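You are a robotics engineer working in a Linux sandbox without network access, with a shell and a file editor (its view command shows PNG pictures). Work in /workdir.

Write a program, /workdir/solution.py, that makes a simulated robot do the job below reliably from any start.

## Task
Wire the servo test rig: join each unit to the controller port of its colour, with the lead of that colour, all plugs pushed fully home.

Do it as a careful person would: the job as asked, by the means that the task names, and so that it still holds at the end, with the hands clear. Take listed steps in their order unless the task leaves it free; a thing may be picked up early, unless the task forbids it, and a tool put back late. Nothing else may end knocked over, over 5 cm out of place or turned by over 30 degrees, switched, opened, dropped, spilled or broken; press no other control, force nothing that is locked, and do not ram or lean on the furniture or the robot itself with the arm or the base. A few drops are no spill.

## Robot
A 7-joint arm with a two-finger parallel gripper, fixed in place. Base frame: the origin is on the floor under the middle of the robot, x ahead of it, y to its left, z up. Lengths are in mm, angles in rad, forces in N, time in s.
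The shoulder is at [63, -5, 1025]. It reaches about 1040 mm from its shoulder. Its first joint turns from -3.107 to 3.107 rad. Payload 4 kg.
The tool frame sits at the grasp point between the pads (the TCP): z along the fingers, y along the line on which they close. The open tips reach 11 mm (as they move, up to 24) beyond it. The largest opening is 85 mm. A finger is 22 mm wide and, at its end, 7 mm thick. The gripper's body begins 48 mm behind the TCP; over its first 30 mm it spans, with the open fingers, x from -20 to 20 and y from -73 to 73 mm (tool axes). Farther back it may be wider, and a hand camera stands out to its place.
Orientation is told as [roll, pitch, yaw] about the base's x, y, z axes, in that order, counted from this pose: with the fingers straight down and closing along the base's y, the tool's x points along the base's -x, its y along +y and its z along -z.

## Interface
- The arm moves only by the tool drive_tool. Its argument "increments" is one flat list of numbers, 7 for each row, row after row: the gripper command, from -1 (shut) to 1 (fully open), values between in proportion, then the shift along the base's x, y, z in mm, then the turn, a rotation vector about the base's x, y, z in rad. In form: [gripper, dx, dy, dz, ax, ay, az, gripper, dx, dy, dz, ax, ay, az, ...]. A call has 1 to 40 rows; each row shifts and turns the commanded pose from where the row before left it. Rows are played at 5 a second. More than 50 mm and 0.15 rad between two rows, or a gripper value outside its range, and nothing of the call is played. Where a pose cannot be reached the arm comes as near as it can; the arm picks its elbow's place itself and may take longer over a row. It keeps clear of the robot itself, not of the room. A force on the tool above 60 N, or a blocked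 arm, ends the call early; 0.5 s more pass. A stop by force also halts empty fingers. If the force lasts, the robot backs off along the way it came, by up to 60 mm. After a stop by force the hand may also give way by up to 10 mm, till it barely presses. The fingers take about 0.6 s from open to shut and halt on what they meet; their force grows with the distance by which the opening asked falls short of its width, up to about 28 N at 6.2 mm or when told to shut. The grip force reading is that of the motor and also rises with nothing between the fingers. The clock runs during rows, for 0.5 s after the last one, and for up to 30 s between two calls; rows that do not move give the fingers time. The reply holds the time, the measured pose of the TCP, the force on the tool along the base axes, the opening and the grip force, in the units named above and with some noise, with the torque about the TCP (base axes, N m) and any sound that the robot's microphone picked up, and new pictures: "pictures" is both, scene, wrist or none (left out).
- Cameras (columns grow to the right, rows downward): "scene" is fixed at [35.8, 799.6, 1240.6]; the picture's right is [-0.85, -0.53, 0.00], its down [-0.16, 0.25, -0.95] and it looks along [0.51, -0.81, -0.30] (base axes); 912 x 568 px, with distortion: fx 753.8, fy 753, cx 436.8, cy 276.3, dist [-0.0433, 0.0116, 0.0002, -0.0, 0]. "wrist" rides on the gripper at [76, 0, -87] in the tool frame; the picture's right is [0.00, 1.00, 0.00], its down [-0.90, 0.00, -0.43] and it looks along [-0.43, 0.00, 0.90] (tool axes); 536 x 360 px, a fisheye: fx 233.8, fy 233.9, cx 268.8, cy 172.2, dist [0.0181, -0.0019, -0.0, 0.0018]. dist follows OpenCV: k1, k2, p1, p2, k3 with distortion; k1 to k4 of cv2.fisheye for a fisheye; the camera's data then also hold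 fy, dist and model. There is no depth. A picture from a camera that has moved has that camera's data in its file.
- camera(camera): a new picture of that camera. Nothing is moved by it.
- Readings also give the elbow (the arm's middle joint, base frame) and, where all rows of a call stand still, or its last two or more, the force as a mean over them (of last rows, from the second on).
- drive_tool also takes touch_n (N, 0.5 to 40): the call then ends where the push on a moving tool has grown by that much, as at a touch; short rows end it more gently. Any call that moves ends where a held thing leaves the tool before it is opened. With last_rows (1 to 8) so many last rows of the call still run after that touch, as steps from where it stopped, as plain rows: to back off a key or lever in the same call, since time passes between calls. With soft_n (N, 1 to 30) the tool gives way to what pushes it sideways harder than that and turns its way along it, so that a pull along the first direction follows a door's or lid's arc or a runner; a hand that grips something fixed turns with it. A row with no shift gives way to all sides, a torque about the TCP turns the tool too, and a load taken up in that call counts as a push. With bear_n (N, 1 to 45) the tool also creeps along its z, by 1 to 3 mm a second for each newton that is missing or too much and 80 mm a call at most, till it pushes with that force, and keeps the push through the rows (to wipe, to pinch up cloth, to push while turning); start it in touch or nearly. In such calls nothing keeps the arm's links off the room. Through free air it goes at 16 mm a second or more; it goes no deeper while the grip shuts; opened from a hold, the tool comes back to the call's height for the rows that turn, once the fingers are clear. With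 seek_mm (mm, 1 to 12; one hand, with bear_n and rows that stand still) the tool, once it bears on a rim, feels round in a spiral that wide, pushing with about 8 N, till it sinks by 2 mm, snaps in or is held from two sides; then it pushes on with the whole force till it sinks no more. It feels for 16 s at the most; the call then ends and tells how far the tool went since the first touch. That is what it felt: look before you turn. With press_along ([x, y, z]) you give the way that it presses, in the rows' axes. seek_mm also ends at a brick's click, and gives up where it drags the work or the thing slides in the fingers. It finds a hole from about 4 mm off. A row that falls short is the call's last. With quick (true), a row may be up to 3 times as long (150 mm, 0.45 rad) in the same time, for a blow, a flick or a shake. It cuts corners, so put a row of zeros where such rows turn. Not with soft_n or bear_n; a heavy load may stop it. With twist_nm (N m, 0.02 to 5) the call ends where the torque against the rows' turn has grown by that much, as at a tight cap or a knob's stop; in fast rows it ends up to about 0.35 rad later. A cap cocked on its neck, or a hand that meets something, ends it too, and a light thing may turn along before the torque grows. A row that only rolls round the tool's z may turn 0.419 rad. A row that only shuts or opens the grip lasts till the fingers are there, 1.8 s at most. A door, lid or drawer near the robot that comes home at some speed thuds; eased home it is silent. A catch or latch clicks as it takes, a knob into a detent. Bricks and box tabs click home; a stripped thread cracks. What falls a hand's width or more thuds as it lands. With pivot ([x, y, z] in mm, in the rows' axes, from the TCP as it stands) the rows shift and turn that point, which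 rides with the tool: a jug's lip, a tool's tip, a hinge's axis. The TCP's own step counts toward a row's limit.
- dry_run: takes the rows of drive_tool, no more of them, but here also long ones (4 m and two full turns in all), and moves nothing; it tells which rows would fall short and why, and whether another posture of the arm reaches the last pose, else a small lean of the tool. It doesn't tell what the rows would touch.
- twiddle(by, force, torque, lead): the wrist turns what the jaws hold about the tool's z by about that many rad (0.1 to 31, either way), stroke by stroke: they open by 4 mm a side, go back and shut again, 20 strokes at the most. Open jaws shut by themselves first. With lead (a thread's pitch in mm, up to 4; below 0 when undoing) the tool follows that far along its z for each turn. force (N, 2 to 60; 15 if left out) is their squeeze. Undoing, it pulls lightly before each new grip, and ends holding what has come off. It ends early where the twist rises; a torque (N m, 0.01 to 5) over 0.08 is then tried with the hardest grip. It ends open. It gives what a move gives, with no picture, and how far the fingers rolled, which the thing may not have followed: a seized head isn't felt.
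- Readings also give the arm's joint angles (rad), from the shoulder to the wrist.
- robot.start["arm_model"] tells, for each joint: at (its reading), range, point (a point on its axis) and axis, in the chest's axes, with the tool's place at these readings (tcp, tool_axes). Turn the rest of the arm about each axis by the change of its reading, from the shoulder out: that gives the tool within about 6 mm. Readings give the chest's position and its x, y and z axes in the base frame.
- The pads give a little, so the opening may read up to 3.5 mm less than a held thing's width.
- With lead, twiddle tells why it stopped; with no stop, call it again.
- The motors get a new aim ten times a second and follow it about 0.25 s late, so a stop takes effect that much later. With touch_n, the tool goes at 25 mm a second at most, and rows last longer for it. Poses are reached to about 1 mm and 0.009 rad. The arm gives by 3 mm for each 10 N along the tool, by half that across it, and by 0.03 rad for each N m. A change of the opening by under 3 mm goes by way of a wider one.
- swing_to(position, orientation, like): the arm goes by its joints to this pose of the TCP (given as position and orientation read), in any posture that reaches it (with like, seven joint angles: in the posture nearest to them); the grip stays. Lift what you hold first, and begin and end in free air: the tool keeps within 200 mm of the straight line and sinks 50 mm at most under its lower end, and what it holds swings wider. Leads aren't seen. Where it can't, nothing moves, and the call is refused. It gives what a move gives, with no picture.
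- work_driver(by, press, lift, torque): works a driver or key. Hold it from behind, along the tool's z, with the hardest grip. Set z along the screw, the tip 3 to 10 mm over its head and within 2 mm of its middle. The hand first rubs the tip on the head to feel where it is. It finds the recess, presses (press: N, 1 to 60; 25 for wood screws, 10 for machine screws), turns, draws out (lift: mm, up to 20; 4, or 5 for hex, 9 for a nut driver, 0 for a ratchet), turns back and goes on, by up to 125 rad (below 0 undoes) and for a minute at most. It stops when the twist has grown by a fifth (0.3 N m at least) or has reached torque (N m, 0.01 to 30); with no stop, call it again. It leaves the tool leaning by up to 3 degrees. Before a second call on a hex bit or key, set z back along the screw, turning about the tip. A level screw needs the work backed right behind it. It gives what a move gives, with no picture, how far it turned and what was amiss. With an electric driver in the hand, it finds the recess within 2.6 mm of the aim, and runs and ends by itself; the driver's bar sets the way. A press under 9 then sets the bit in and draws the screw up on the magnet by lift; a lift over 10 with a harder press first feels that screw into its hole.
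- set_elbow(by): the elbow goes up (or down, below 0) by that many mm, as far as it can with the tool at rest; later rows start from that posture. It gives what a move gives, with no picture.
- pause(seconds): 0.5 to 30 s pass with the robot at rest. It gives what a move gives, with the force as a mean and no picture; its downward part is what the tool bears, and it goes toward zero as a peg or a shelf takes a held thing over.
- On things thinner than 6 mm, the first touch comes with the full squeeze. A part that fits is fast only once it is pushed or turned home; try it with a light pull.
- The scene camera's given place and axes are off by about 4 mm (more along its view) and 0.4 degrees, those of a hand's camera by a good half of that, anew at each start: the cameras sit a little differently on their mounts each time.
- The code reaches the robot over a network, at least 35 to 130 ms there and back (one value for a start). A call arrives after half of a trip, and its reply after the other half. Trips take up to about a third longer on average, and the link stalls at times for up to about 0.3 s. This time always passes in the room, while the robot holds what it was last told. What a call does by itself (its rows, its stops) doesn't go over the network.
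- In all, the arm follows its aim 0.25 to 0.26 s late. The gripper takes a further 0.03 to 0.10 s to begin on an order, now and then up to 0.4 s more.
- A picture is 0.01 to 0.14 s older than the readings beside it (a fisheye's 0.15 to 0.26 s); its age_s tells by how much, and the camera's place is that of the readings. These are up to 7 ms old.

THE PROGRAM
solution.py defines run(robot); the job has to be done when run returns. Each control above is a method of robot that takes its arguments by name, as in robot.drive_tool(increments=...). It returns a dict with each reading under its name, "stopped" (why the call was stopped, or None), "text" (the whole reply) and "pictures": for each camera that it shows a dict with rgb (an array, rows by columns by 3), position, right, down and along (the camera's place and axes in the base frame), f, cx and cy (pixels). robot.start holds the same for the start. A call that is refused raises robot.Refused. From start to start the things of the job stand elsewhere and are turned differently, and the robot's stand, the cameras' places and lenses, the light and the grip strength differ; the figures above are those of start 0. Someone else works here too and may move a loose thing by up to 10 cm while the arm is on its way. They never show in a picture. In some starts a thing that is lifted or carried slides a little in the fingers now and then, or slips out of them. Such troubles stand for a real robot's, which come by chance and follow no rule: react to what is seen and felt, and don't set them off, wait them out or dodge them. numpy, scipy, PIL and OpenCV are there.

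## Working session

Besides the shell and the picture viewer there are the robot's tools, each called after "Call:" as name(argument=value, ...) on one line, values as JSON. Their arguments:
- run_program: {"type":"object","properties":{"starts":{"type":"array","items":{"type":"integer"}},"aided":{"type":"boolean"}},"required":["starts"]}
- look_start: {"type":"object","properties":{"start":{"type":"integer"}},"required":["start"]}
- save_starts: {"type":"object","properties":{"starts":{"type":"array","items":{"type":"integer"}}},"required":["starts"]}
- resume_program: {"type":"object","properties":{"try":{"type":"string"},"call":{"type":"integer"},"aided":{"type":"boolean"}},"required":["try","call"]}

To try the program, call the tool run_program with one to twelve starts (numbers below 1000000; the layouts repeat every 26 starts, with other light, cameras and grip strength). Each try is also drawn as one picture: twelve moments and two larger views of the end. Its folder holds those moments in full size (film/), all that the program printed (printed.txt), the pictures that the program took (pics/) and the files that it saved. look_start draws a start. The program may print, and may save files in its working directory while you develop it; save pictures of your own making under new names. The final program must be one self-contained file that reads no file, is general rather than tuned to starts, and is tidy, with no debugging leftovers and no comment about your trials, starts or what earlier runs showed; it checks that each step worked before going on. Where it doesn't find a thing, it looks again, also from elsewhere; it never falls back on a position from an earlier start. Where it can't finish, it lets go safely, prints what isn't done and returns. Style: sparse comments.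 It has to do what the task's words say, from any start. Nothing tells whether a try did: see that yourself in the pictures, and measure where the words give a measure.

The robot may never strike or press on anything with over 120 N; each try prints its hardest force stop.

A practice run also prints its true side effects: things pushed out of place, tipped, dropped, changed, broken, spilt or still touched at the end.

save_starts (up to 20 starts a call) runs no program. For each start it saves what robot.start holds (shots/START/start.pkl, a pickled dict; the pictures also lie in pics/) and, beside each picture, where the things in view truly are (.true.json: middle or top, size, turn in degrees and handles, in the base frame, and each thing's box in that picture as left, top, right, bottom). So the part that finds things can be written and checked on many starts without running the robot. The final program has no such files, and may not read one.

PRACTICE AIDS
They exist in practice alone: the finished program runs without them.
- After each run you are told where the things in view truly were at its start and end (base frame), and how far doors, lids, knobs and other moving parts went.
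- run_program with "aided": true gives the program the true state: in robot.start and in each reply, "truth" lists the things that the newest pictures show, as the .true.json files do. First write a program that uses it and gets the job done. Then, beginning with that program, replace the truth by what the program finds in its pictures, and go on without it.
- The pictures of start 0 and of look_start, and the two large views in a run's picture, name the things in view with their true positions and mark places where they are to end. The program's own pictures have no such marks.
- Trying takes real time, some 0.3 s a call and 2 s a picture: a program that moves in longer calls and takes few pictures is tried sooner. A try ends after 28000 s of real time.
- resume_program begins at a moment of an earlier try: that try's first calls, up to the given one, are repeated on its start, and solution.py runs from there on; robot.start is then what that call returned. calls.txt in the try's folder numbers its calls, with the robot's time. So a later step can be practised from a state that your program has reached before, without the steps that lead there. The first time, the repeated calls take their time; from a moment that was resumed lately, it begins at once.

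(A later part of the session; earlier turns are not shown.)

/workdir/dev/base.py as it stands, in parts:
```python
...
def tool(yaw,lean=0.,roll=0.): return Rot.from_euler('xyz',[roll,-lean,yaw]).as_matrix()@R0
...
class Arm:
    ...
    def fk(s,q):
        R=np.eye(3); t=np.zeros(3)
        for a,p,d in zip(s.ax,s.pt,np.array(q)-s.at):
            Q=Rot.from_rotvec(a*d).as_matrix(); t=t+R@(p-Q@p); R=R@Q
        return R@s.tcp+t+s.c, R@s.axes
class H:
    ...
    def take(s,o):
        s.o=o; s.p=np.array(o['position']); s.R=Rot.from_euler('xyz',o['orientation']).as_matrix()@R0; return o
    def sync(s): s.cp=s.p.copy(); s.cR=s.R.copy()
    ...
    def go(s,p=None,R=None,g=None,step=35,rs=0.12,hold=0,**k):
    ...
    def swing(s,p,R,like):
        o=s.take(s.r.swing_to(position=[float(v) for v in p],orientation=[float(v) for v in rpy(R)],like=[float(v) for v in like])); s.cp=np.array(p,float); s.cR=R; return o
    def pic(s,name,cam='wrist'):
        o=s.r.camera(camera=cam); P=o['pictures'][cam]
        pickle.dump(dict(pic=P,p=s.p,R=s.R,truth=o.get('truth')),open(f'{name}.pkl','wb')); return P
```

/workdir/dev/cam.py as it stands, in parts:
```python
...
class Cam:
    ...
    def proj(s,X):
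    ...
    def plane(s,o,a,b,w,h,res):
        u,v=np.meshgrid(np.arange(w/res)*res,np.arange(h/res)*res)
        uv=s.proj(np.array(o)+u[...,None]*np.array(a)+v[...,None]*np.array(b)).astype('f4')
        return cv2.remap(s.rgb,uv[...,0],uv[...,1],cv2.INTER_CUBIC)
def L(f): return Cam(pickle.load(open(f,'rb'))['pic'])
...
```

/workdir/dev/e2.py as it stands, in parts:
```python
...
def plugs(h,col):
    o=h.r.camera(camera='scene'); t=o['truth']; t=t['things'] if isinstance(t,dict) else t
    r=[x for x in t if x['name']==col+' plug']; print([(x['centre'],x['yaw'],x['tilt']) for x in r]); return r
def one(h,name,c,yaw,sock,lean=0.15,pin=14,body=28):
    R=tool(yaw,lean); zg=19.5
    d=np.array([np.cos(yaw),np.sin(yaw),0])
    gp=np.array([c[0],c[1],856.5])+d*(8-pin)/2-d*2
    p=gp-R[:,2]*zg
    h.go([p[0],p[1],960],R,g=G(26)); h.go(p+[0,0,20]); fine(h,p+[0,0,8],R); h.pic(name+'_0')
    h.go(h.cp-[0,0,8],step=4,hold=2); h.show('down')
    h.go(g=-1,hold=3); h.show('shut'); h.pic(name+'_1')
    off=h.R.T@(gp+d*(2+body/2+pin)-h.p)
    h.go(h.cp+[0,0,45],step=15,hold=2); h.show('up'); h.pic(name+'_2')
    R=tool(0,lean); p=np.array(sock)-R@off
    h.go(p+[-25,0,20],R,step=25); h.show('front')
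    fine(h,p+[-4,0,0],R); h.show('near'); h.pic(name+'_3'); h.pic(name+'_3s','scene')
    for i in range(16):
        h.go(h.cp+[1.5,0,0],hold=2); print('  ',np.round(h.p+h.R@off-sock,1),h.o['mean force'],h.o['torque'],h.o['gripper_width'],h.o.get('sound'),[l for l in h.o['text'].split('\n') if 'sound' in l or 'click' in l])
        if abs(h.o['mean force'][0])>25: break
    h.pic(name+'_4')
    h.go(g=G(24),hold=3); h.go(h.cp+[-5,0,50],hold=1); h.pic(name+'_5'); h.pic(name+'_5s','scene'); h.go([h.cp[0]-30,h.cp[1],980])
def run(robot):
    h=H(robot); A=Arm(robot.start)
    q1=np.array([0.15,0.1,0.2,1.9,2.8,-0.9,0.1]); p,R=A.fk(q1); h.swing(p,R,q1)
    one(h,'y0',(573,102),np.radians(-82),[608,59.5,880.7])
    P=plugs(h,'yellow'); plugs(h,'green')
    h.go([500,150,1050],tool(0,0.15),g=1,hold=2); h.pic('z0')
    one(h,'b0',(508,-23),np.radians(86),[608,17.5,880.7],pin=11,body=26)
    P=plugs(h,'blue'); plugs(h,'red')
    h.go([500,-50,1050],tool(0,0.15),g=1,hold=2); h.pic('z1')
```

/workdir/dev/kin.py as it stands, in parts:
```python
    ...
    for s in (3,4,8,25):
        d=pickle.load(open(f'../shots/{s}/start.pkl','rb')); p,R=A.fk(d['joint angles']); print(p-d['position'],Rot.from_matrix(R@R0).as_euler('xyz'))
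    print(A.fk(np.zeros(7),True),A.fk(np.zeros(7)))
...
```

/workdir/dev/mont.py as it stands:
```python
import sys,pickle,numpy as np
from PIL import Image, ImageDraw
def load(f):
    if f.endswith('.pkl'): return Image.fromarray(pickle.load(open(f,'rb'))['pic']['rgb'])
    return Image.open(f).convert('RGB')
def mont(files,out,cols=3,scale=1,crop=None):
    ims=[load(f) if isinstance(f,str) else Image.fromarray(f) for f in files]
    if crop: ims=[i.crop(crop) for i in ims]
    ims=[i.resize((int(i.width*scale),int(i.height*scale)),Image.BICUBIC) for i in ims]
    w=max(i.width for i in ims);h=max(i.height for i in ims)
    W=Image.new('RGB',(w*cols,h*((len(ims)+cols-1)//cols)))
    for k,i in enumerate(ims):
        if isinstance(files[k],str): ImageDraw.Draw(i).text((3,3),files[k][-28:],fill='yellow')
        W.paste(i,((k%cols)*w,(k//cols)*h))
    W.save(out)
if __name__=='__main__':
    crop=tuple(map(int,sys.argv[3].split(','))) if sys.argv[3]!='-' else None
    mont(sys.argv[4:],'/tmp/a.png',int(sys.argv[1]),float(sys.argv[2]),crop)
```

View /tmp/a.png

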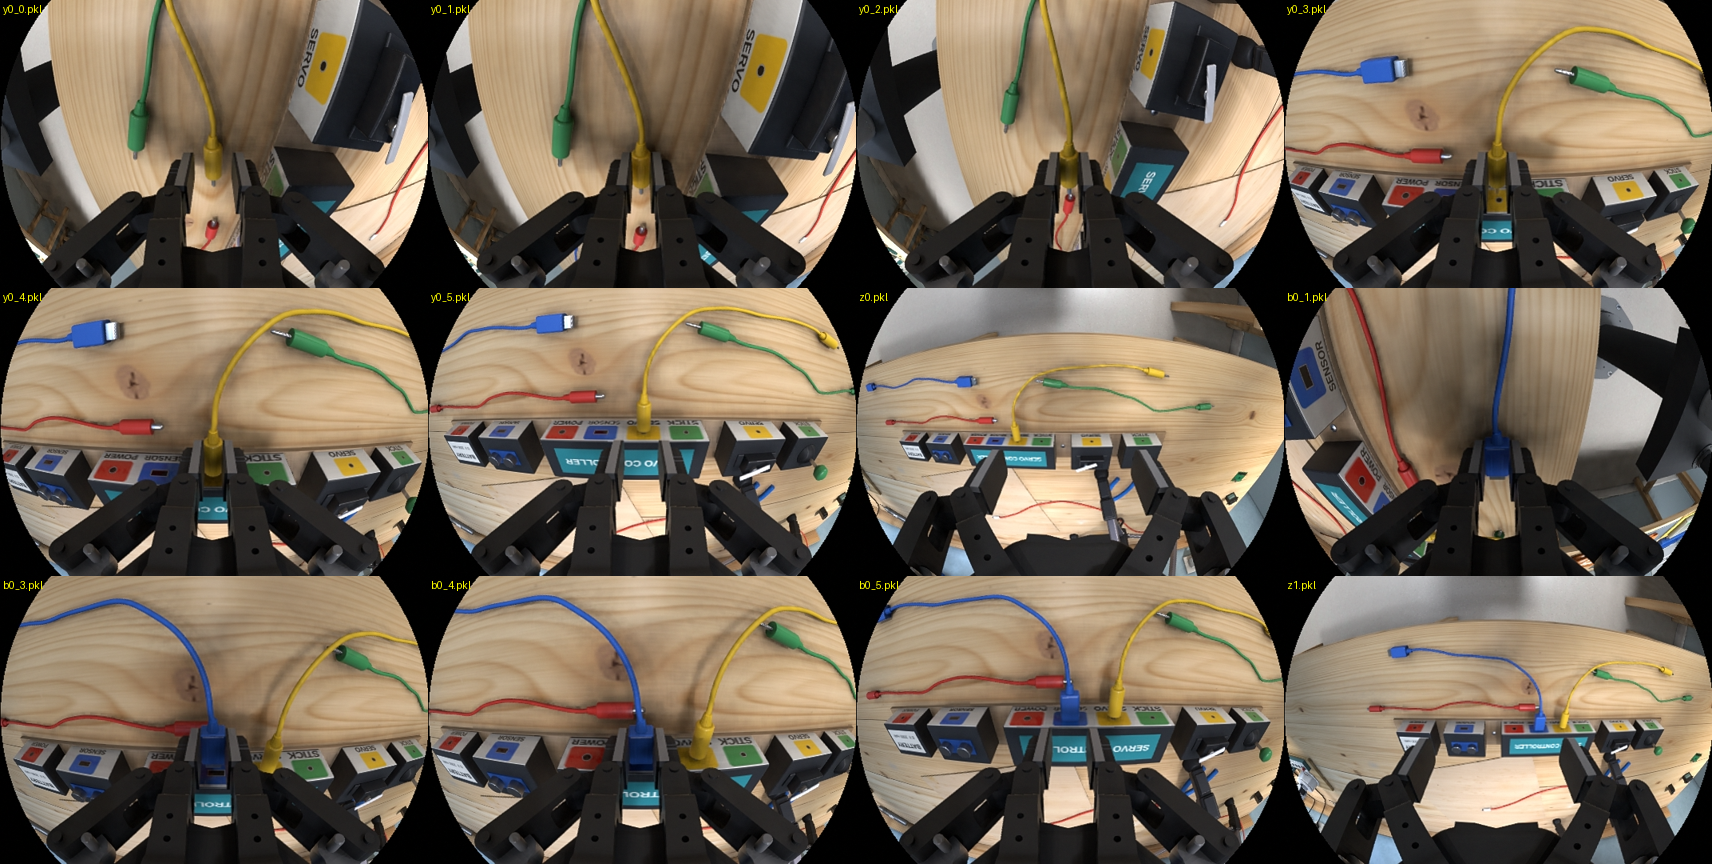

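```bash
cd /workdir/dev; python3 - <<'E'
s=open('e2.py').read()
s=s[:s.index('def run')]
s=s.replace("range(16)","range(26)").replace("[1.5,0,0]","[1.2,0,0]").replace(">25",">30").replace("h.pic(name+'_3s','scene')","").replace("h.pic(name+'_5s','scene');","")
s=s.replace("    h.pic(name+'_4')\n","""    h.pic(name+'_4'); plugs(h,col)
    if pull:
        for i in range(12):
            h.go(h.cp-[1.2,0,0],hold=2); print(' p',np.round(h.p+h.R@off-sock,1),h.o['mean force'])
        h.go(h.cp+[9,0,0],hold=2); print(' p',np.round(h.p+h.R@off-sock,1),h.o['mean force'])
        h.take(h.r.drive_tool(increments=[-1,0,0,0,0,0,0]*8,bear_n=20,press_along=[1,0,0])); h.sync(); print(h.o['text'],np.round(h.p+h.R@off-sock,1))
        h.go(hold=2);print(' p',np.round(h.p+h.R@off-sock,1),h.o['mean force'])
    else: h.go(h.cp-[abs(h.o['mean force'][0])*0.15,0,0],hold=2)
""").replace("lean=0.15,","col,pull=False,lean=0.15,")
s+='''
def run(robot):
    h=H(robot); A=Arm(robot.start)
    q1=np.array([0.15,0.1,0.2,1.9,2.8,-0.9,0.1]); p,R=A.fk(q1); h.swing(p,R,q1)
    for i,(y,z,yaw,lean,roll,dx) in enumerate([(230,970,0,0.45,0,-20),(230,950,-0.7,0.1,0,-30),(120,970,0.6,0.4,0,-20),(40,960,0,0.0,0,-60),(40,960,0,0.45,0,-20),(-40,970,-0.6,0.4,0,-20),(-150,950,0.7,0.1,0,-30),(-150,970,0,0.45,0,-20)]):
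        h.go([610+dx,y,z],tool(yaw,lean,roll),hold=3); h.pic(f's{i}')
    one(h,'r0',(585,-1),np.radians(90),[612,-23,880],'red',pin=10)
    one(h,'y0',(573,102),np.radians(-82),[612,61,880],'yellow',True)
    P=plugs(h,'yellow'); plugs(h,'green')
    one(h,'b0',(508,-23),np.radians(86),[612,19,880],'blue',pin=11,body=26)
    P=plugs(h,'blue'); plugs(h,'red')
    h.go([500,-50,1050],tool(0,0.15),g=1,hold=2); h.pic('z1')
'''
open('e3.py','w').write(s)
E
cat base.py e3.py > ../solution.py
```

```text
(no output)
```

Call:
run_program(starts=[0], aided=true)

```text
start 0: the program ran to its end; ended at 239 s after 190 calls; force stops 0; side effects: none; picture: runs/005_start0/film.png
truly, at the start (base frame, mm): green lead middle [547.0, 267.0, 853.0]; green plug middle [552.0, 413.0, 856.0], turned 7.0 degrees; green plug middle [518.0, 122.0, 856.0], turned -11.0 degrees; yellow lead middle [532.0, 245.0, 856.0]; yellow plug middle [499.0, 391.0, 856.0], turned 8.0 degrees; yellow plug middle [573.0, 102.0, 856.0], turned 8.0 degrees; blue lead middle [497.0, -170.0, 853.0]; blue plug middle [508.0, -23.0, 856.0], turned -4.0 degrees; blue plug middle [487.0, -316.0, 856.0], turned -4.0 degrees; red lead middle [585.0, -147.0, 853.0]; red plug middle [585.0, -1.0, 856.0], turned 0.0 degrees; red plug middle [586.0, -294.0, 856.0], turned 0.0 degrees
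truly, at the end (base frame, mm): green lead middle [547.0, 267.0, 853.0]; green plug middle [552.0, 413.0, 856.0], turned 7.0 degrees; green plug middle [518.0, 122.0, 856.0], turned -11.0 degrees; yellow lead middle [511.0, 145.0, 863.0]; yellow plug middle [497.0, 288.0, 857.0], turned -7.0 degrees; yellow plug middle [602.0, 61.0, 880.0], turned 90.0 degrees; blue lead middle [510.0, -66.0, 861.0]; blue plug middle [600.0, 19.0, 880.0], turned -90.0 degrees; blue plug middle [483.0, -206.0, 856.0], turned 1.0 degrees; red lead middle [534.0, -111.0, 859.0]; red plug middle [600.0, -23.0, 880.0], turned -90.0 degrees; red plug middle [564.0, -246.0, 857.0], turned 29.0 degrees
truly, parts that move: wire cutters handle turns from 0 (shut) to 22 (open) degrees: -0 at the start, -0 to -0 on the way, -0 at the end
e {"joints allow a turn about the tool's z of": [4.014, -2.967]}
   err [-7.2  0.   0.1]
   err [-1.4  0.  -1.5]
   err [-0.3 -0.3 -0.5]
near t 198.3 [580.2, 19.0, 899.3] [0.002, -0.167, -0.004] F [0.5, -0.3, -0.6] T [-0.03, 0.01, -0.03] w 17.2 28.1 q [0.515, 0.613, 0.745, 1.679, 2.59, -0.883, 0.429] None {'mean force': [0.1, 0.01, -0.19], "joints allow a turn about the tool's z of": [4.014, -2.967]}
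   [-2.  -0.1 -0.4] [-0.31, 0.15, -0.13] [0.0, 0.01, 0.01] 17.2 None []
   [-1.5  0.4 -0.3] [-0.25, -0.14, -0.15] [-0.02, -0.05, 0.03] 17.2 None []
   [-0.  -0.1 -0.4] [0.32, 0.21, -0.38] [-0.02, 0.01, 0.01] 17.2 None []
   [ 1.4 -0.1  0.3] [-0.05, 0.27, 0.49] [0.03, 0.0, 0.01] 17.2 None []
   [ 2.4 -0.2  0.4] [-1.81, 0.5, 0.61] [0.02, 0.0, 0.06] 16.8 None []
   [ 3.  -0.2  0.2] [-3.29, 0.4, 0.42] [0.0, 0.04, 0.01] 16.8 None []
   [ 3.4 -0.3  0.3] [-4.85, 0.33, 0.86] [0.01, 0.06, 0.02] 16.8 None []
   [ 4.3 -0.1  0.3] [-6.75, 0.96, 1.53] [0.02, 0.09, 0.01] 16.8 None []
   [ 4.3 -0.1  0.3] [-6.7, 0.65, 1.27] [0.01, 0.09, 0.0] 16.8 None []
   [ 4.8 -0.1  0.3] [-7.88, 0.76, 1.44] [0.01, 0.11, 0.03] 16.8 None []
   [ 5.3 -0.1  0.2] [-9.69, 0.54, 2.31] [-0.01, 0.15, 0.04] 16.8 None []
   [6.1 0.  0.3] [-11.41, 0.35, 2.44] [0.02, 0.19, 0.0] 16.8 None []
   [6.3 0.  0.2] [-12.13, 0.52, 3.11] [-0.04, 0.13, 0.03] 16.8 None []
   [ 9.3 -0.1  0.2] [-9.01, 0.55, 1.72] [0.01, 0.13, 0.05] 16.8 None []
   [ 9.8 -0.1  0.2] [-10.22, 1.27, 2.06] [0.03, 0.14, 0.0] 16.8 None []
   [10.1 -0.2 -0.1] [-13.16, 0.57, 3.17] [0.01, 0.17, 0.03] 16.8 None []
   [10.1 -0.2 -0.1] [-15.87, 0.47, 3.99] [-0.01, 0.17, 0.01] 16.8 None []
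   [10.1 -0.2 -0. ] [-17.76, -0.13, 4.25] [-0.02, 0.2, -0.02] 16.8 None []
   [10.1 -0.2 -0.1] [-18.28, 0.19, 5.78] [0.02, 0.17, -0.05] 16.8 None []
   [10.3 -0.1 -0.4] [-20.3, -0.1, 6.54] [0.01, 0.18, -0.01] 16.8 None []
   [10.6 -0.2 -0.5] [-22.25, 0.57, 5.7] [0.02, 0.22, 0.0] 16.8 None []
   [10.9 -0.1 -0.8] [-23.24, 0.26, 5.78] [0.01, 0.23, 0.01] 16.8 None []
   [10.9 -0.1 -1.3] [-24.55, -0.28, 6.41] [0.03, 0.33, 0.01] 16.8 None []
   [11.  -0.1 -1.4] [-25.93, 0.38, 5.88] [0.03, 0.37, 0.0] 16.8 None []
   [11.5  0.1 -1.4] [-26.7, -0.16, 5.84] [0.0, 0.45, -0.01] 16.8 None []
   [12.9 -0.  -2. ] [-28.1, 0.13, 5.42] [-0.03, 0.53, -0.01] 16.8 None []
[([600.0, 19.0, 880.0], -90.0, 91), ([483.0, -206.0, 856.0], 1.0, 90)]
[([600.0, 19.0, 880.0], -90.0, 91), ([483.0, -206.0, 856.0], 1.0, 90)]
[([600.0, -23.0, 880.0], -90.0, 91), ([564.0, -246.0, 857.0], 29.0, 90)]
```

```bash
cd /workdir; grep -v "^   err" runs/005_start0/printed.txt | cut -c1-125 | sed 's/None \[\]//' | awk 'NR<=95'
```

```text
down t 45.6 [585.1, -6.9, 880.2] [-0.012, -0.147, 1.571] F [-0.7, -0.8, 5.7] T [-0.03, -0.17, -0.01] w 26.5 0.1 q [0.051, 0.6
shut t 47.2 [584.9, -6.5, 877.4] [-0.004, -0.148, 1.577] F [0.9, 0.6, 3.7] T [0.0, -0.03, -0.01] w 13.1 28.0 q [0.047, 0.679,
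up t 49.0 [585.5, -7.1, 920.8] [0.0, -0.148, 1.578] F [0.3, 0.8, 0.9] T [0.01, -0.01, -0.01] w 13.1 28.0 q [0.054, 0.63, 0.26
front t 52.6 [556.8, -24.4, 920.6] [0.002, -0.152, 0.002] F [-0.3, 0.8, 0.0] T [-0.01, -0.02, 0.05] w 13.1 27.3 q [0.428, 0.5
near t 57.5 [578.4, -22.4, 900.5] [0.002, -0.152, 0.004] F [0.6, 0.1, -0.7] T [0.0, 0.02, 0.0] w 13.1 28.1 q [0.396, 0.604, 0
   [-3.7  0.4 -0.4] [0.0, -0.2, -0.03] [-0.04, -0.01, -0.05] 13.1 
   [-3.7  0.4 -0.4] [0.14, 0.02, -0.26] [-0.02, 0.0, -0.02] 13.1 
   [-1.4  0.2 -0.1] [0.2, -0.33, -0.32] [0.0, 0.03, -0.01] 13.1 
   [-0.6  0.7 -0.3] [0.27, 0.04, -0.13] [-0.01, -0.03, 0.05] 13.1 
   [ 0.1  1.2 -0.4] [0.02, 0.12, -0.27] [0.0, -0.02, 0.05] 13.1 
   [ 1.3 -0.1 -0.1] [-1.03, -1.66, -0.13] [-0.06, 0.0, -0.09] 13.1 
   [ 2.1 -0.3 -0.2] [-2.42, -2.33, 0.71] [-0.07, 0.05, -0.05] 13.1 
   [ 3.1 -0.4 -0.5] [-3.03, -1.96, 0.66] [-0.04, 0.02, -0.05] 13.1 
   [ 3.7 -0.2 -0.3] [-5.12, -2.29, 1.98] [-0.08, 0.07, -0.04] 13.1 
   [ 4.9 -0.2 -0.2] [-5.75, -1.96, 1.71] [-0.03, 0.06, -0.04] 13.1 
   [ 5.3 -0.2 -0.3] [-7.81, -2.88, 4.32] [-0.03, 0.05, -0.08] 13.1 
   [ 5.7 -0.2 -0.4] [-9.07, -1.75, 4.19] [-0.06, 0.1, -0.06] 13.1 
   [ 6.3 -0.3 -0.5] [-10.82, -2.5, 4.33] [-0.03, 0.1, -0.01] 13.1 
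   [ 6.6 -0.3 -0.6] [-11.87, -3.12, 3.14] [-0.03, 0.15, -0.11] 13.1 
   [ 9.2 -0.3 -0.8] [-9.39, -3.06, 2.51] [-0.04, 0.1, -0.09] 13.1 
   [ 9.3 -0.3 -0.8] [-8.75, -2.11, 2.45] [-0.04, 0.14, -0.04] 13.1 
   [10.5 -0.4 -0.6] [-9.27, -1.88, 2.69] [-0.06, 0.11, -0.04] 13.1 
   [10.5 -0.4 -0.7] [-11.94, -2.7, 3.36] [-0.06, 0.2, -0.08] 13.1 
   [10.5 -0.3 -0.7] [-15.06, -2.5, 4.43] [-0.07, 0.26, -0.04] 13.1 
   [10.6 -0.4 -0.7] [-16.62, -1.4, 4.97] [-0.03, 0.26, -0.05] 13.1 
   [10.8 -0.2 -0.9] [-17.81, -2.12, 5.11] [-0.09, 0.35, -0.07] 13.1 
   [11.5 -0.4 -1.5] [-19.14, -1.61, 5.19] [0.0, 0.34, -0.03] 13.1 
   [11.5 -0.4 -1.5] [-20.62, -1.5, 6.25] [-0.06, 0.34, -0.02] 13.1 
   [12.3 -0.3 -2.2] [-20.7, -1.35, 5.77] [-0.04, 0.36, -0.05] 13.1 
   [12.6 -0.3 -2.4] [-21.22, -1.5, 4.73] [-0.03, 0.39, -0.03] 13.1 
   [13.6 -0.3 -2.7] [-22.67, -1.78, 3.77] [-0.06, 0.42, 0.01] 13.1 
[([600.0, -23.0, 880.0], -90.0, 91), ([564.0, -246.0, 857.0], 30.0, 90)]
down t 106.6 [572.0, 109.8, 875.2] [0.0, -0.153, -1.43] F [0.1, -0.3, -0.2] T [-0.01, -0.03, -0.03] w 25.9 0.1 q [0.869, 0.90
shut t 108.2 [571.3, 110.6, 875.5] [0.0, -0.153, -1.43] F [0.6, -0.8, 1.4] T [-0.01, 0.0, 0.05] w 12.9 27.6 q [0.873, 0.901, 
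up t 110.0 [572.0, 110.7, 920.2] [0.0, -0.153, -1.43] F [0.5, 0.0, -0.5] T [-0.01, 0.02, 0.03] w 12.9 27.5 q [0.88, 0.848, 1.
front t 113.3 [550.3, 59.2, 918.1] [-0.002, -0.156, -0.003] F [-0.6, -0.2, -0.4] T [0.04, 0.01, -0.02] w 12.9 27.8 q [0.63, 0
near t 118.2 [574.3, 60.2, 899.0] [-0.002, -0.155, 0.005] F [-0.2, -0.5, -0.7] T [0.0, 0.0, 0.01] w 12.9 28.0 q [0.581, 0.604
   [-3.   0.7  0.1] [-0.19, -0.26, -0.02] [-0.02, 0.0, -0.03] 12.9 
   [-1.7  0.1  0.3] [-0.3, 0.02, -0.23] [0.02, 0.01, 0.0] 12.9 
   [ 0.1 -0.1  0.3] [-0.08, -0.17, -0.39] [-0.01, -0.01, -0.01] 12.9 
   [ 0.9  0.4 -0. ] [0.15, 0.39, -0.33] [0.01, 0.0, -0.01] 12.9 
   [ 2.1  0.2 -0. ] [0.3, -0.16, -0.3] [0.03, 0.0, 0.0] 12.9 
   [ 3.3  0.5 -0.3] [0.1, -1.01, -0.63] [-0.03, 0.04, -0.06] 12.9 
   [ 4.1  0.4 -0.2] [-1.22, -0.33, -1.99] [-0.03, 0.13, 0.02] 12.9 
   [ 4.8  0.6 -0.3] [-2.66, 0.3, -2.42] [-0.01, 0.11, 0.04] 12.9 
   [ 5.8  0.5 -0.3] [-4.17, 0.94, -2.05] [0.02, 0.12, 0.04] 12.9 
   [ 7.1  0.2 -0.1] [-3.42, 1.21, -1.94] [-0.02, 0.16, 0.01] 12.9 
   [ 8.3  0.3 -0.1] [-3.35, 1.23, -1.81] [0.02, 0.1, 0.01] 12.9 
   [ 8.7  0.3 -0.2] [-4.55, 0.53, -1.51] [0.03, 0.14, 0.03] 12.9 
   [ 9.3  0.6 -0.4] [-6.74, 0.16, -1.15] [0.01, 0.14, -0.01] 12.9 
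   [ 9.5  0.6 -0.4] [-7.59, 0.47, -1.08] [0.0, 0.19, 0.0] 12.9 
   [10.3  0.3 -0.3] [-9.61, 0.51, -0.58] [0.0, 0.21, 0.0] 12.9 
   [10.4  0.3 -0.3] [-10.37, 0.62, 0.02] [0.02, 0.21, 0.02] 12.9 
   [10.6  0.3 -0.3] [-11.61, 0.29, 0.27] [0.0, 0.21, 0.01] 12.9 
   [13.5  0.4 -0.2] [-9.04, 1.14, 0.67] [0.04, 0.13, 0.02] 12.9 
   [14.6  0.5 -0.2] [-8.9, 1.16, 0.49] [0.02, 0.14, 0.02] 12.9 
   [14.9  0.5 -0.2] [-10.44, 0.77, 1.33] [0.0, 0.16, 0.0] 12.9 
   [15.   0.4 -0.2] [-12.59, 0.13, 2.01] [-0.02, 0.17, -0.05] 12.9 
   [14.9  0.4 -0.2] [-15.81, -0.41, 3.34] [0.01, 0.21, 0.0] 12.9 
   [14.9  0.4 -0.3] [-17.57, -0.57, 3.66] [0.0, 0.16, -0.01] 12.9 
   [14.9  0.5 -0.3] [-20.2, -0.35, 4.0] [0.01, 0.2, -0.01] 12.9 
   [15.2  0.2 -0.6] [-22.8, 0.31, 4.98] [-0.03, 0.28, -0.07] 12.9 
   [15.4  0.3 -0.9] [-24.64, -0.1, 5.8] [-0.03, 0.35, -0.02] 12.9 
[([497.0, 288.0, 857.0], -7.0, 90), ([602.0, 61.0, 880.0], 90.0, 90)]
 p [15.5  0.2 -0.9] [-23.03, 0.0, 5.56]
 p [15.5  0.3 -0.9] [-19.95, -0.34, 4.41]
 p [15.5  0.3 -0.9] [-18.39, 0.25, 4.08]
 p [15.5  0.4 -0.9] [-15.7, 0.21, 3.06]
 p [15.6  0.3 -0.8] [-13.65, 0.7, 2.78]
 p [15.5  0.3 -0.8] [-10.09, 0.39, 0.2]
 p [15.4  0.4 -0.8] [-7.58, 0.66, -0.62]
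 p [15.5  0.5 -0.9] [-5.95, 1.34, -1.12]
 p [15.4  0.5 -0.9] [-3.37, 0.87, -2.39]
 p [15.4  0.6 -0.8] [-0.32, 0.58, -3.4]
 p [15.4  0.5 -0.8] [2.64, 0.72, -5.32]
 p [15.4  0.5 -0.7] [3.9, 1.01, -5.1]
 p [15.4  0.5 -1. ] [-13.44, 0.28, 1.44]
time_s: 169.4
position: [594.2, 60.9, 898.7]
orientation: [0.0, -0.133, 0.005]
force: [-20.1, 1.3, 5.0]
mean force: [-19.68, 0.27, 4.55]
torque: [-0.02, 0.3, 0.0]
gripper_width: 12.9
grip_force: 27.7
joint angles: [0.546, 0.658, 0.7, 1.573, 2.635, -0.956, 0.298]
elbow: [288.8, 129.9, 1355.8]
joints allow a turn about the tool's z of: [3.84, -2.967]
chest position: [-0.7, -0.2, 1024.7]
chest axes: [[1.0, 0.0, 0.0006], [0.0, 1.0, 0.0], [-0.0006, 0.0, 1.0]] [15.6  0.5 -1. ]
 p [15.6  0.5 -1. ] [-20.33, 0.26, 4.56]
[([497.0, 288.0, 857.0], -7.0, 90), ([602.0, 61.0, 880.0], 90.0, 90)]
[([552.0, 413.0, 856.0], 7.0, 90), ([518.0, 122.0, 856.0], -11.0, 90)]
down t 186.4 [507.7, -28.7, 875.5] [-0.003, -0.168, 1.497] F [-1.4, -0.9, -0.7] T [0.03, 0.01, 0.01] w 25.6 0.1 q [0.049, 0.5
shut t 188.2 [507.7, -28.8, 875.9] [-0.003, -0.168, 1.497] F [-0.1, -0.4, 1.7] T [0.02, 0.0, 0.05] w 17.2 27.8 q [0.047, 0.54
```

```bash
cd /workdir/dev; cat > col1.py <<'E'
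from cam import *
import json
np.set_printoptions(precision=2,suppress=True,linewidth=170)
def chroma(rgb):
    l=np.log(rgb.astype('f4')+8); return np.stack([l[...,0]-l[...,1],l[...,2]-l[...,1]],-1)
img=np.full((900,900,3),255,'u1')
def put(c,col,r=2): cv2.circle(img,(int(450+c[0]*250),int(450-c[1]*250)),r,col,-1)
for k in np.arange(-1.5,1.6,.5):
    cv2.line(img,(int(450+k*250),0),(int(450+k*250),900),(220,220,220)); cv2.line(img,(0,int(450+k*250)),(900,int(450+k*250)),(220,220,220))
for s in range(26):
    d=pickle.load(open(f'../shots/{s}/start.pkl','rb')); c=Cam(d['pictures']['wrist'])
    th=[t for t in json.load(open(f'../shots/{s}/pics/000_wrist.true.json'))['things'] if 'plug' in t['name']]
    m=np.mean([t['centre'] for t in th],0)
    T=c.plane([m[0]-60,m[1]-350,850],[0,1,0],[1,0,0],700,110,2).reshape(-1,3); T=T[T.max(1)>60]
    w=np.median(chroma(T),0); print(s,np.median(T,0),w,end=' | ')
    for x in chroma(T)[::150]-w: put(x,(150,110,70),1)
    for t in th:
        u=c.proj(t['centre']); px=cv2.getRectSubPix(c.rgb,(1,1),tuple(u))[0,0]
        if px.max()>50: put(chroma(px)-w,dict(g=(0,160,0),y=(220,200,0),b=(0,0,255),r=(255,0,0))[t['name'][0]],3)
        if t is th[2]: print(t['name'],px)
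cv2.imwrite('/tmp/a.png',img[...,::-1])
E
python3 col1.py
```

```text
0 [144. 123. 100.] [ 0.14 -0.2 ] | yellow plug [154 129  54]
1 [184. 154. 115.] [ 0.17 -0.27] | yellow plug [187 152  53]
2 [167. 143. 109.] [ 0.15 -0.25] | yellow plug [31 28 25]
3 [150. 129.  99.] [ 0.15 -0.25] | yellow plug [189 153  56]
4 [162. 140. 109.] [ 0.14 -0.24] | yellow plug [184 154  56]
5 [113.  96.  76.] [ 0.16 -0.25] | yellow plug [169 137  58]
6 [189. 161. 122.] [ 0.15 -0.27] | yellow plug [191 160  63]
7 [102.  90.  75.] [ 0.13 -0.19] | yellow plug [127 104  45]
8 [212. 172. 128.] [ 0.19 -0.29] | yellow plug [206 162  63]
9 [201. 167. 128.] [ 0.17 -0.26] | yellow plug [62 59 58]
10 [109.  93.  72.] [ 0.15 -0.21] | yellow plug [135 112  48]
11 [160. 136. 110.] [ 0.16 -0.21] | yellow plug [193 159  69]
12 [243. 207. 161.] [ 0.14 -0.23] | yellow plug [255 228 102]
13 [93. 80. 65.] [ 0.15 -0.23] | yellow plug [100  83  41]
14 [104.  89.  74.] [ 0.15 -0.18] | yellow plug [114  94  39]
15 [158. 131. 101.] [ 0.18 -0.24] | yellow plug [161 127  46]
16 [178. 144. 106.] [ 0.2  -0.28] | yellow plug [193 151  56]
17 [117. 106.  95.] [ 0.11 -0.14] | yellow plug [165 146  91]
18 [150. 129. 110.] [ 0.14 -0.16] | yellow plug [180 151  76]
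19 [189. 165. 131.] [ 0.13 -0.22] | yellow plug [144 122  80]
20 [122. 111.  91.] [ 0.11 -0.2 ] | yellow plug [133 113  50]
21 [254. 233. 186.] [ 0.06 -0.22] | yellow plug [241 212 108]
22 [148. 121.  92.] [ 0.19 -0.28] | yellow plug [135 108  42]
23 [245. 203. 161.] [ 0.17 -0.23] | yellow plug [252 218  82]
24 [226. 185. 138.] [ 0.19 -0.29] | yellow plug [232 186  62]
25 [200. 170. 136.] [ 0.15 -0.21] | yellow plug [255 221  97]
```

View /tmp/a.png

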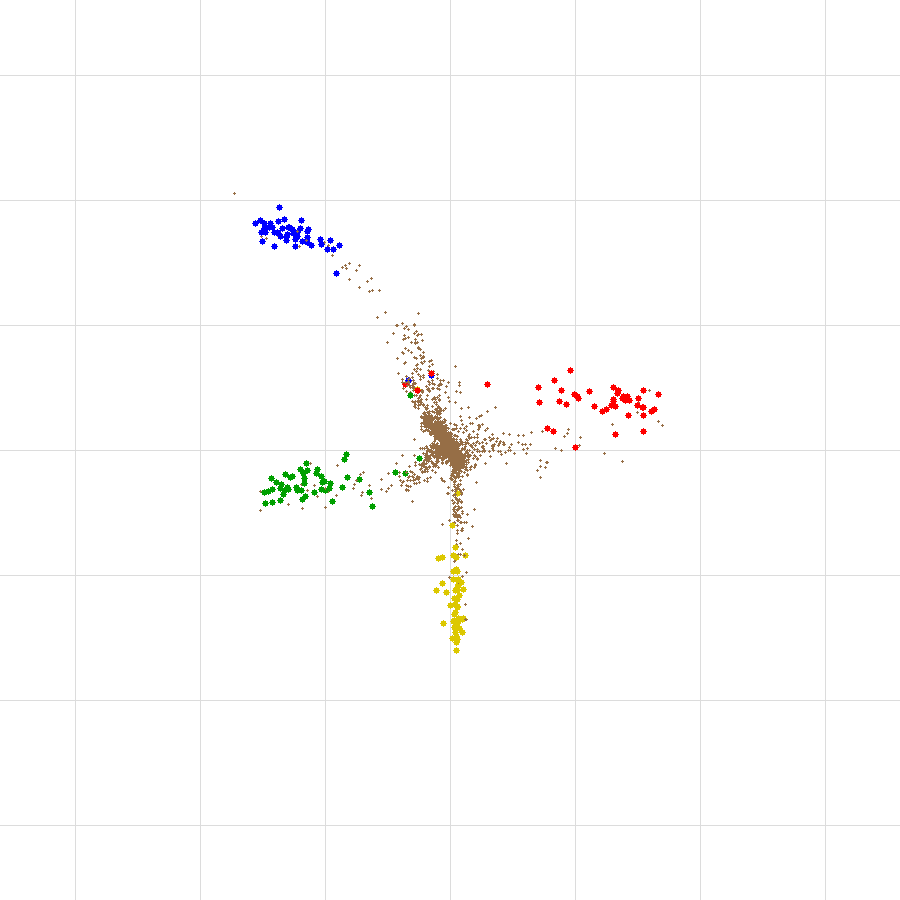

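```bash
cd /workdir/dev; cat > ba1.py <<'E'
from cam import *
from mont import mont
from scipy.spatial.transform import Rotation as Rot
from scipy.optimize import least_squares
import copy
np.set_printoptions(precision=2,suppress=True,linewidth=170)
HUES={'green':(-0.62,-0.15),'yellow':(0.02,-0.72),'blue':(-0.66,0.88),'red':(0.68,0.2)}
def chroma(rgb):
    l=np.log(rgb.astype('f4')+8); return np.stack([l[...,0]-l[...,1],l[...,2]-l[...,1]],-1)
def member(ch,c):
    v=np.array(HUES[c]); n=np.linalg.norm(v); a=ch@v/n**2; o=np.abs(ch@[-v[1],v[0]])/n
    return np.clip(a,0,1.3)*np.clip((0.12+0.45*a*n-o)/0.1,0,1)
run='../runs/005_start0'
C=[L(f'{run}/s{i}.pkl') for i in range(8)]
S=[('green',278),('yellow',186),('green',101.5),('yellow',59.5),('blue',17.5),('red',-24.5),('blue',-110),('red',-202.5)]
X=np.array([[610,y,880.] for _,y in S])
wood=np.array([0.14,-0.2])
def corr(c,d):
    c=copy.copy(c); c.c=c.c+c.M.T@d[:3]; c.M=Rot.from_rotvec(d[3:6]).as_matrix()@c.M
    if len(d)>6: c.f=c.f*(1+d[6])
    return c
def find(c,col,P,mode):
    res=0.25; im=c.plane(P+[0,26,20],[0,-1,0],[0,0,-1],52,40,res)
    m=member(chroma(im)-wood,col)
    n,lab,st,ce=cv2.connectedComponentsWithStats((m>0.4).astype('u1'))
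    if n<2: return
    k=1+np.argmax(st[1:,4]); pts=np.argwhere(lab==k)[:,::-1]
    hull=cv2.convexHull(pts.astype('i4')); M=cv2.moments(hull); w,h=st[k,2:4]*res
    if not(29<w<36 and 19.5<h<27 and M['m00']*res**2>0.9*w*h): return
    u,v=M['m10']/M['m00'],M['m01']/M['m00']
    if mode:
        g=im.astype('f4')[...,dict(green=1,yellow=0,blue=2,red=0)[col]]
        yy,xx=np.mgrid[:g.shape[0],:g.shape[1]]
        for _ in range(2):
            win=(abs(xx-u)*res<(10.5 if col=='blue' else 6.5))&(abs(yy-v)*res<6.5)
            bg=np.percentile(g[win],70); wt=np.clip(0.85*bg-g,0,None)*win
            u,v=(wt*xx).sum()/wt.sum(),(wt*yy).sum()/wt.sum()
    return c.proj(P+[0,26-u*res,20-v*res])
for mode in (0,1):
  for nd in (6,7):
    d=np.zeros(nd); Xs=X.copy()
    for it in range(2):
        obs=[(i,j,find(corr(c,d),S[j][0],Xs[j],mode)) for i,c in enumerate(C) for j in range(8) if np.linalg.norm(c.c-Xs[j])<270]
        obs=[o for o in obs if o[2] is not None]
        def f(p):
            cs=[corr(c,p[:nd]) for c in C]; Y=p[nd:].reshape(-1,3)
            return np.concatenate([cs[i].proj(Y[j])-u for i,j,u in obs]+[p[:3]*0.05,p[3:nd]*30])
        r=least_squares(f,np.r_[d,Xs.ravel()],loss='soft_l1',f_scale=0.3); d=r.x[:nd]; Xs=r.x[nd:].reshape(-1,3)
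    print(mode,len(obs),'rms',r.fun[:-nd].std(),d[:3],d[3:]*1000); print(Xs.T)
    cov=np.linalg.inv(r.jac.T@r.jac)*r.fun[:-nd].var(); print('sd',np.sqrt(np.diag(cov))[[0,1,2,nd+9,nd+10,nd+11]])
print([(i,j) for i,j,_ in obs])
np.save('d0.npy',d[:6])
mont([c.rgb for c in C],'/tmp/a.png',4,0.7)
E
python3 ba1.py
```

```text
0 34 rms 0.10702816646635012 [1.22 2.28 1.72] [ 3.19 -3.3   1.47]
[[ 613.23  613.12  613.05  613.07  612.98  613.24  613.15  613.47]
 [ 280.23  188.16  103.15   61.23   19.15  -22.8  -107.98 -200.18]
 [ 881.21  881.03  881.2   881.13  881.26  880.79  881.03  880.44]]
sd [0.12 0.22 0.11 0.12 0.07 0.22]
0 34 rms 0.10572774561514613 [1.23 2.27 1.49] [ 3.23 -3.31  1.47  1.09]
[[ 613.25  613.13  613.07  613.11  613.01  613.25  613.17  613.51]
 [ 280.25  188.16  103.16   61.24   19.16  -22.79 -107.96 -200.18]
 [ 881.19  881.02  881.18  881.08  881.22  880.78  881.    880.4 ]]
sd [0.12 0.21 0.33 0.13 0.07 0.22]
1 34 rms 0.0916377144936568 [1.32 2.56 1.55] [ 2.71 -2.92  1.38]
[[ 612.81  612.72  612.57  612.68  612.6   612.81  612.86  613.15]
 [ 280.21  188.18  103.13   61.2    19.03  -22.79 -107.93 -200.05]
 [ 881.72  881.5   881.67  881.43  881.61  881.27  881.19  880.87]]
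sd [0.1  0.18 0.09 0.1  0.06 0.18]
1 34 rms 0.09026555872668923 [1.32 2.56 1.2 ] [ 2.79 -2.89  1.38  1.64]
[[ 612.84  612.74  612.6   612.73  612.65  612.83  612.88  613.17]
 [ 280.22  188.16  103.14   61.21   19.03  -22.8  -107.92 -200.06]
 [ 881.71  881.49  881.66  881.39  881.57  881.26  881.18  880.86]]
sd [0.1  0.18 0.28 0.11 0.06 0.18]
[(0, 0), (0, 1), (0, 2), (0, 3), (1, 0), (1, 1), (1, 2), (2, 1), (2, 2), (2, 3), (2, 4), (2, 5), (3, 1), (3, 3), (3, 4), (3, 6), (4, 1), (4, 2), (4, 3), (4, 4), (4, 5), (4, 6), (5, 2), (5, 3), (5, 4), (5, 5), (5, 6), (6, 5), (6, 6), (6, 7), (7, 4), (7, 5), (7, 6), (7, 7)]
```

View /tmp/a.png

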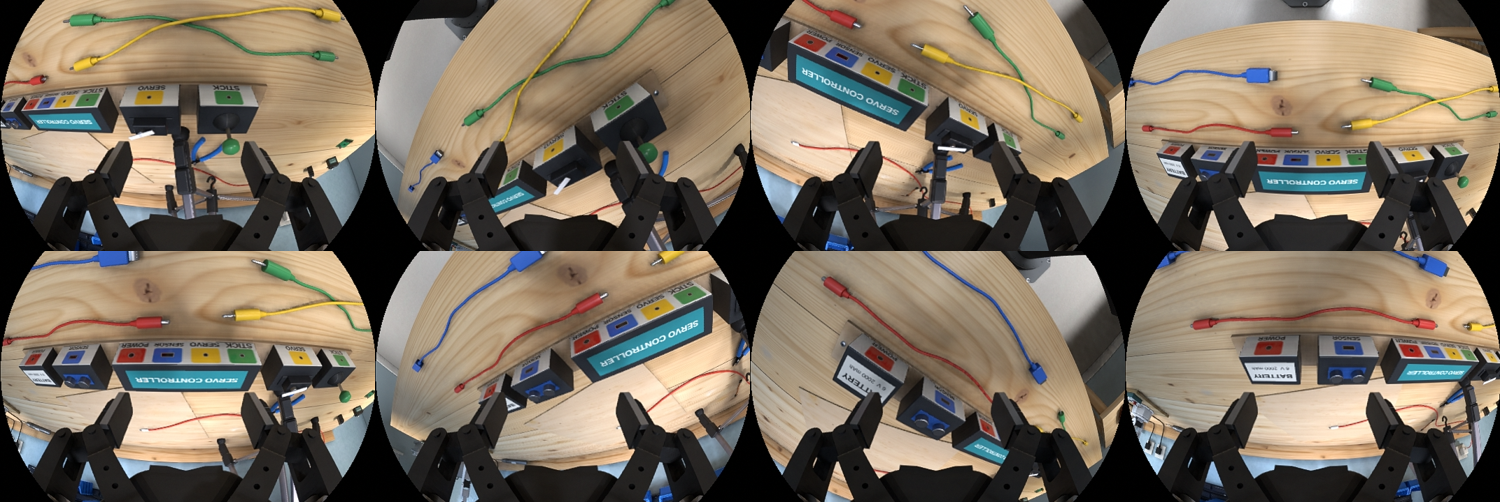

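```bash
cd /workdir/runs/005_start0; python3 - <<'E'
import sys; sys.path.insert(0,'../../dev')
from mont import *
fs=[f'{c}0_{i}.pkl' for c in 'ryb' for i in (0,1,2,3,4,5)]
ims=[(255*(np.asarray(load(f).crop((232,150,302,270)))/255.)**0.7).astype('u1') for f in fs]
mont(ims,'/tmp/a.png',9,2.9)
E
```

```text
(no output)
```

View /tmp/a.png

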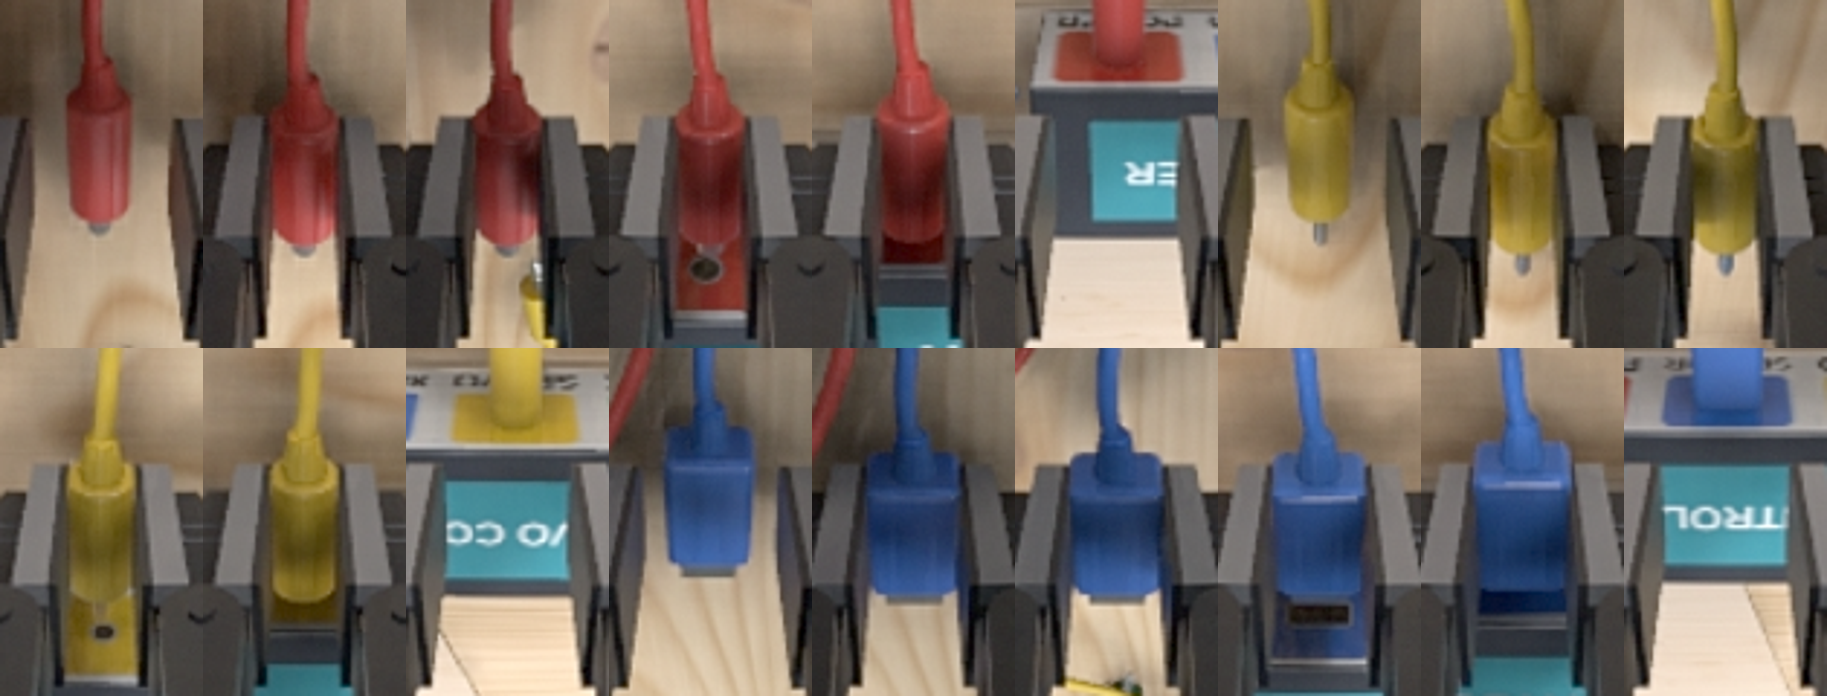

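Call:
save_starts(starts=[26,27,28,52,79,106,1001,2002,30003,40004,500005,600006])

```text
shots/26: start.pkl, pics/000_scene.true.json, pics/000_wrist.true.json
shots/27: start.pkl, pics/000_scene.true.json, pics/000_wrist.true.json
shots/28: start.pkl, pics/000_scene.true.json, pics/000_wrist.true.json
shots/52: start.pkl, pics/000_scene.true.json, pics/000_wrist.true.json
shots/79: start.pkl, pics/000_scene.true.json, pics/000_wrist.true.json
shots/106: start.pkl, pics/000_scene.true.json, pics/000_wrist.true.json
shots/1001: start.pkl, pics/000_scene.true.json, pics/000_wrist.true.json
shots/2002: start.pkl, pics/000_scene.true.json, pics/000_wrist.true.json
shots/30003: start.pkl, pics/000_scene.true.json, pics/000_wrist.true.json
shots/40004: start.pkl, pics/000_scene.true.json, pics/000_wrist.true.json
shots/500005: start.pkl, pics/000_scene.true.json, pics/000_wrist.true.json
shots/600006: start.pkl, pics/000_scene.true.json, pics/000_wrist.true.json
```

```bash
cd /workdir; python3 -c "
import json,pickle,numpy as np,sys
sys.path.insert(0,'dev')
from mont import mont
S=[26, 27, 28, 52, 79, 106, 1001, 2002, 30003, 40004, 500005, 600006]
for s in S:
    d=pickle.load(open(f'shots/{s}/start.pkl','rb')); w=d['pictures']['wrist']
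    th=[t for t in json.load(open(f'shots/{s}/pics/000_wrist.true.json'))['things'] if 'plug' in t['name']]
    print(s,s%26,d['position'],w['f'],w['cx'],w['cy'],w['rgb'].shape,np.round(w['position']-np.array(d['position']),1),np.round(w['along'],3),d['pictures']['scene']['position'],th[0]['centre'],th[0]['size'])
mont([f'shots/{s}/pics/000_wrist.png' for s in S],'/tmp/a.png',4,0.7)
"
```

```text
26 0 [275.7, 255.8, 1174.7] 233.8 268.8 172.2 (360, 536, 3) [-75.8  -0.3  88.2] [ 0.43   0.001 -0.903] [ 339.7  904.9 1227.7] [552.0, 413.0, 856.0] [13.0, 13.0, 50.0]
27 1 [366.3, 87.2, 1186.8] 233.8 268.8 172.2 (360, 536, 3) [-75.9   0.4  88.2] [ 0.43  -0.001 -0.903] [ 571.2  135.4 1924.1] [573.0, 483.0, 856.0] [13.0, 13.0, 50.0]
28 2 [376.4, 12.1, 1130.8] 233.8 268.8 172.2 (360, 536, 3) [-75.6  -0.1  88.5] [ 0.431 -0.    -0.902] [ 837.2   21.3 1866.6] [709.0, 354.0, 856.0] [13.0, 13.0, 50.0]
52 0 [293.0, 235.8, 1113.6] 233.8 268.8 172.2 (360, 536, 3) [-75.5  -0.2  88.1] [ 0.429 -0.    -0.903] [ 805.4   25.6 1850.5] [552.0, 413.0, 856.0] [13.0, 13.0, 50.0]
79 1 [366.3, -85.6, 1155.2] 233.8 268.8 172.2 (360, 536, 3) [-75.9  -0.1  88.4] [ 0.43  -0.    -0.903] [ -95.1  844.8 1198.2] [573.0, 483.0, 856.0] [13.0, 13.0, 50.0]
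106 2 [319.3, 198.8, 1202.0] 233.8 268.8 172.2 (360, 536, 3) [-75.6   0.1  88.3] [ 0.43   0.    -0.903] [1059.5  183.4 1730.9] [709.0, 354.0, 856.0] [13.0, 13.0, 50.0]
1001 13 [370.1, 67.4, 1193.7] 233.8 268.8 172.2 (360, 536, 3) [-75.9  -0.2  88.1] [ 0.432 -0.001 -0.902] [1137.4 -313.3 1615.4] [709.0, 356.0, 856.0] [13.0, 13.0, 50.0]
2002 0 [344.8, -150.4, 1171.7] 233.8 268.8 172.2 (360, 536, 3) [-76.   -0.2  88.4] [ 0.431  0.001 -0.902] [ 720.8   24.9 1881.7] [552.0, 413.0, 856.0] [13.0, 13.0, 50.0]
30003 25 [370.3, 65.5, 1196.1] 233.8 268.8 172.2 (360, 536, 3) [-76.1   0.1  87.8] [ 0.431 -0.    -0.902] [1084.5 -117.7 1746.6] [616.0, 312.0, 856.0] [13.0, 13.0, 50.0]
40004 16 [379.4, -270.0, 1169.3] 233.8 268.8 172.2 (360, 536, 3) [-75.5   0.   87.9] [ 0.431 -0.001 -0.902] [1037.7 -290.6 1719.6] [653.0, 347.0, 856.0] [13.0, 13.0, 50.0]
500005 25 [383.2, 254.8, 1085.2] 233.8 268.8 172.2 (360, 536, 3) [-76.2  -0.1  88. ] [ 0.431  0.001 -0.902] [1076.7 -108.8 1753.4] [616.0, 312.0, 856.0] [13.0, 13.0, 50.0]
600006 4 [301.8, 224.2, 1119.3] 233.8 268.8 172.2 (360, 536, 3) [-75.4   0.2  88. ] [ 0.431 -0.    -0.903] [ 782.   -74.6 1884.6] [642.0, 267.0, 856.0] [13.0, 13.0, 50.0]
```

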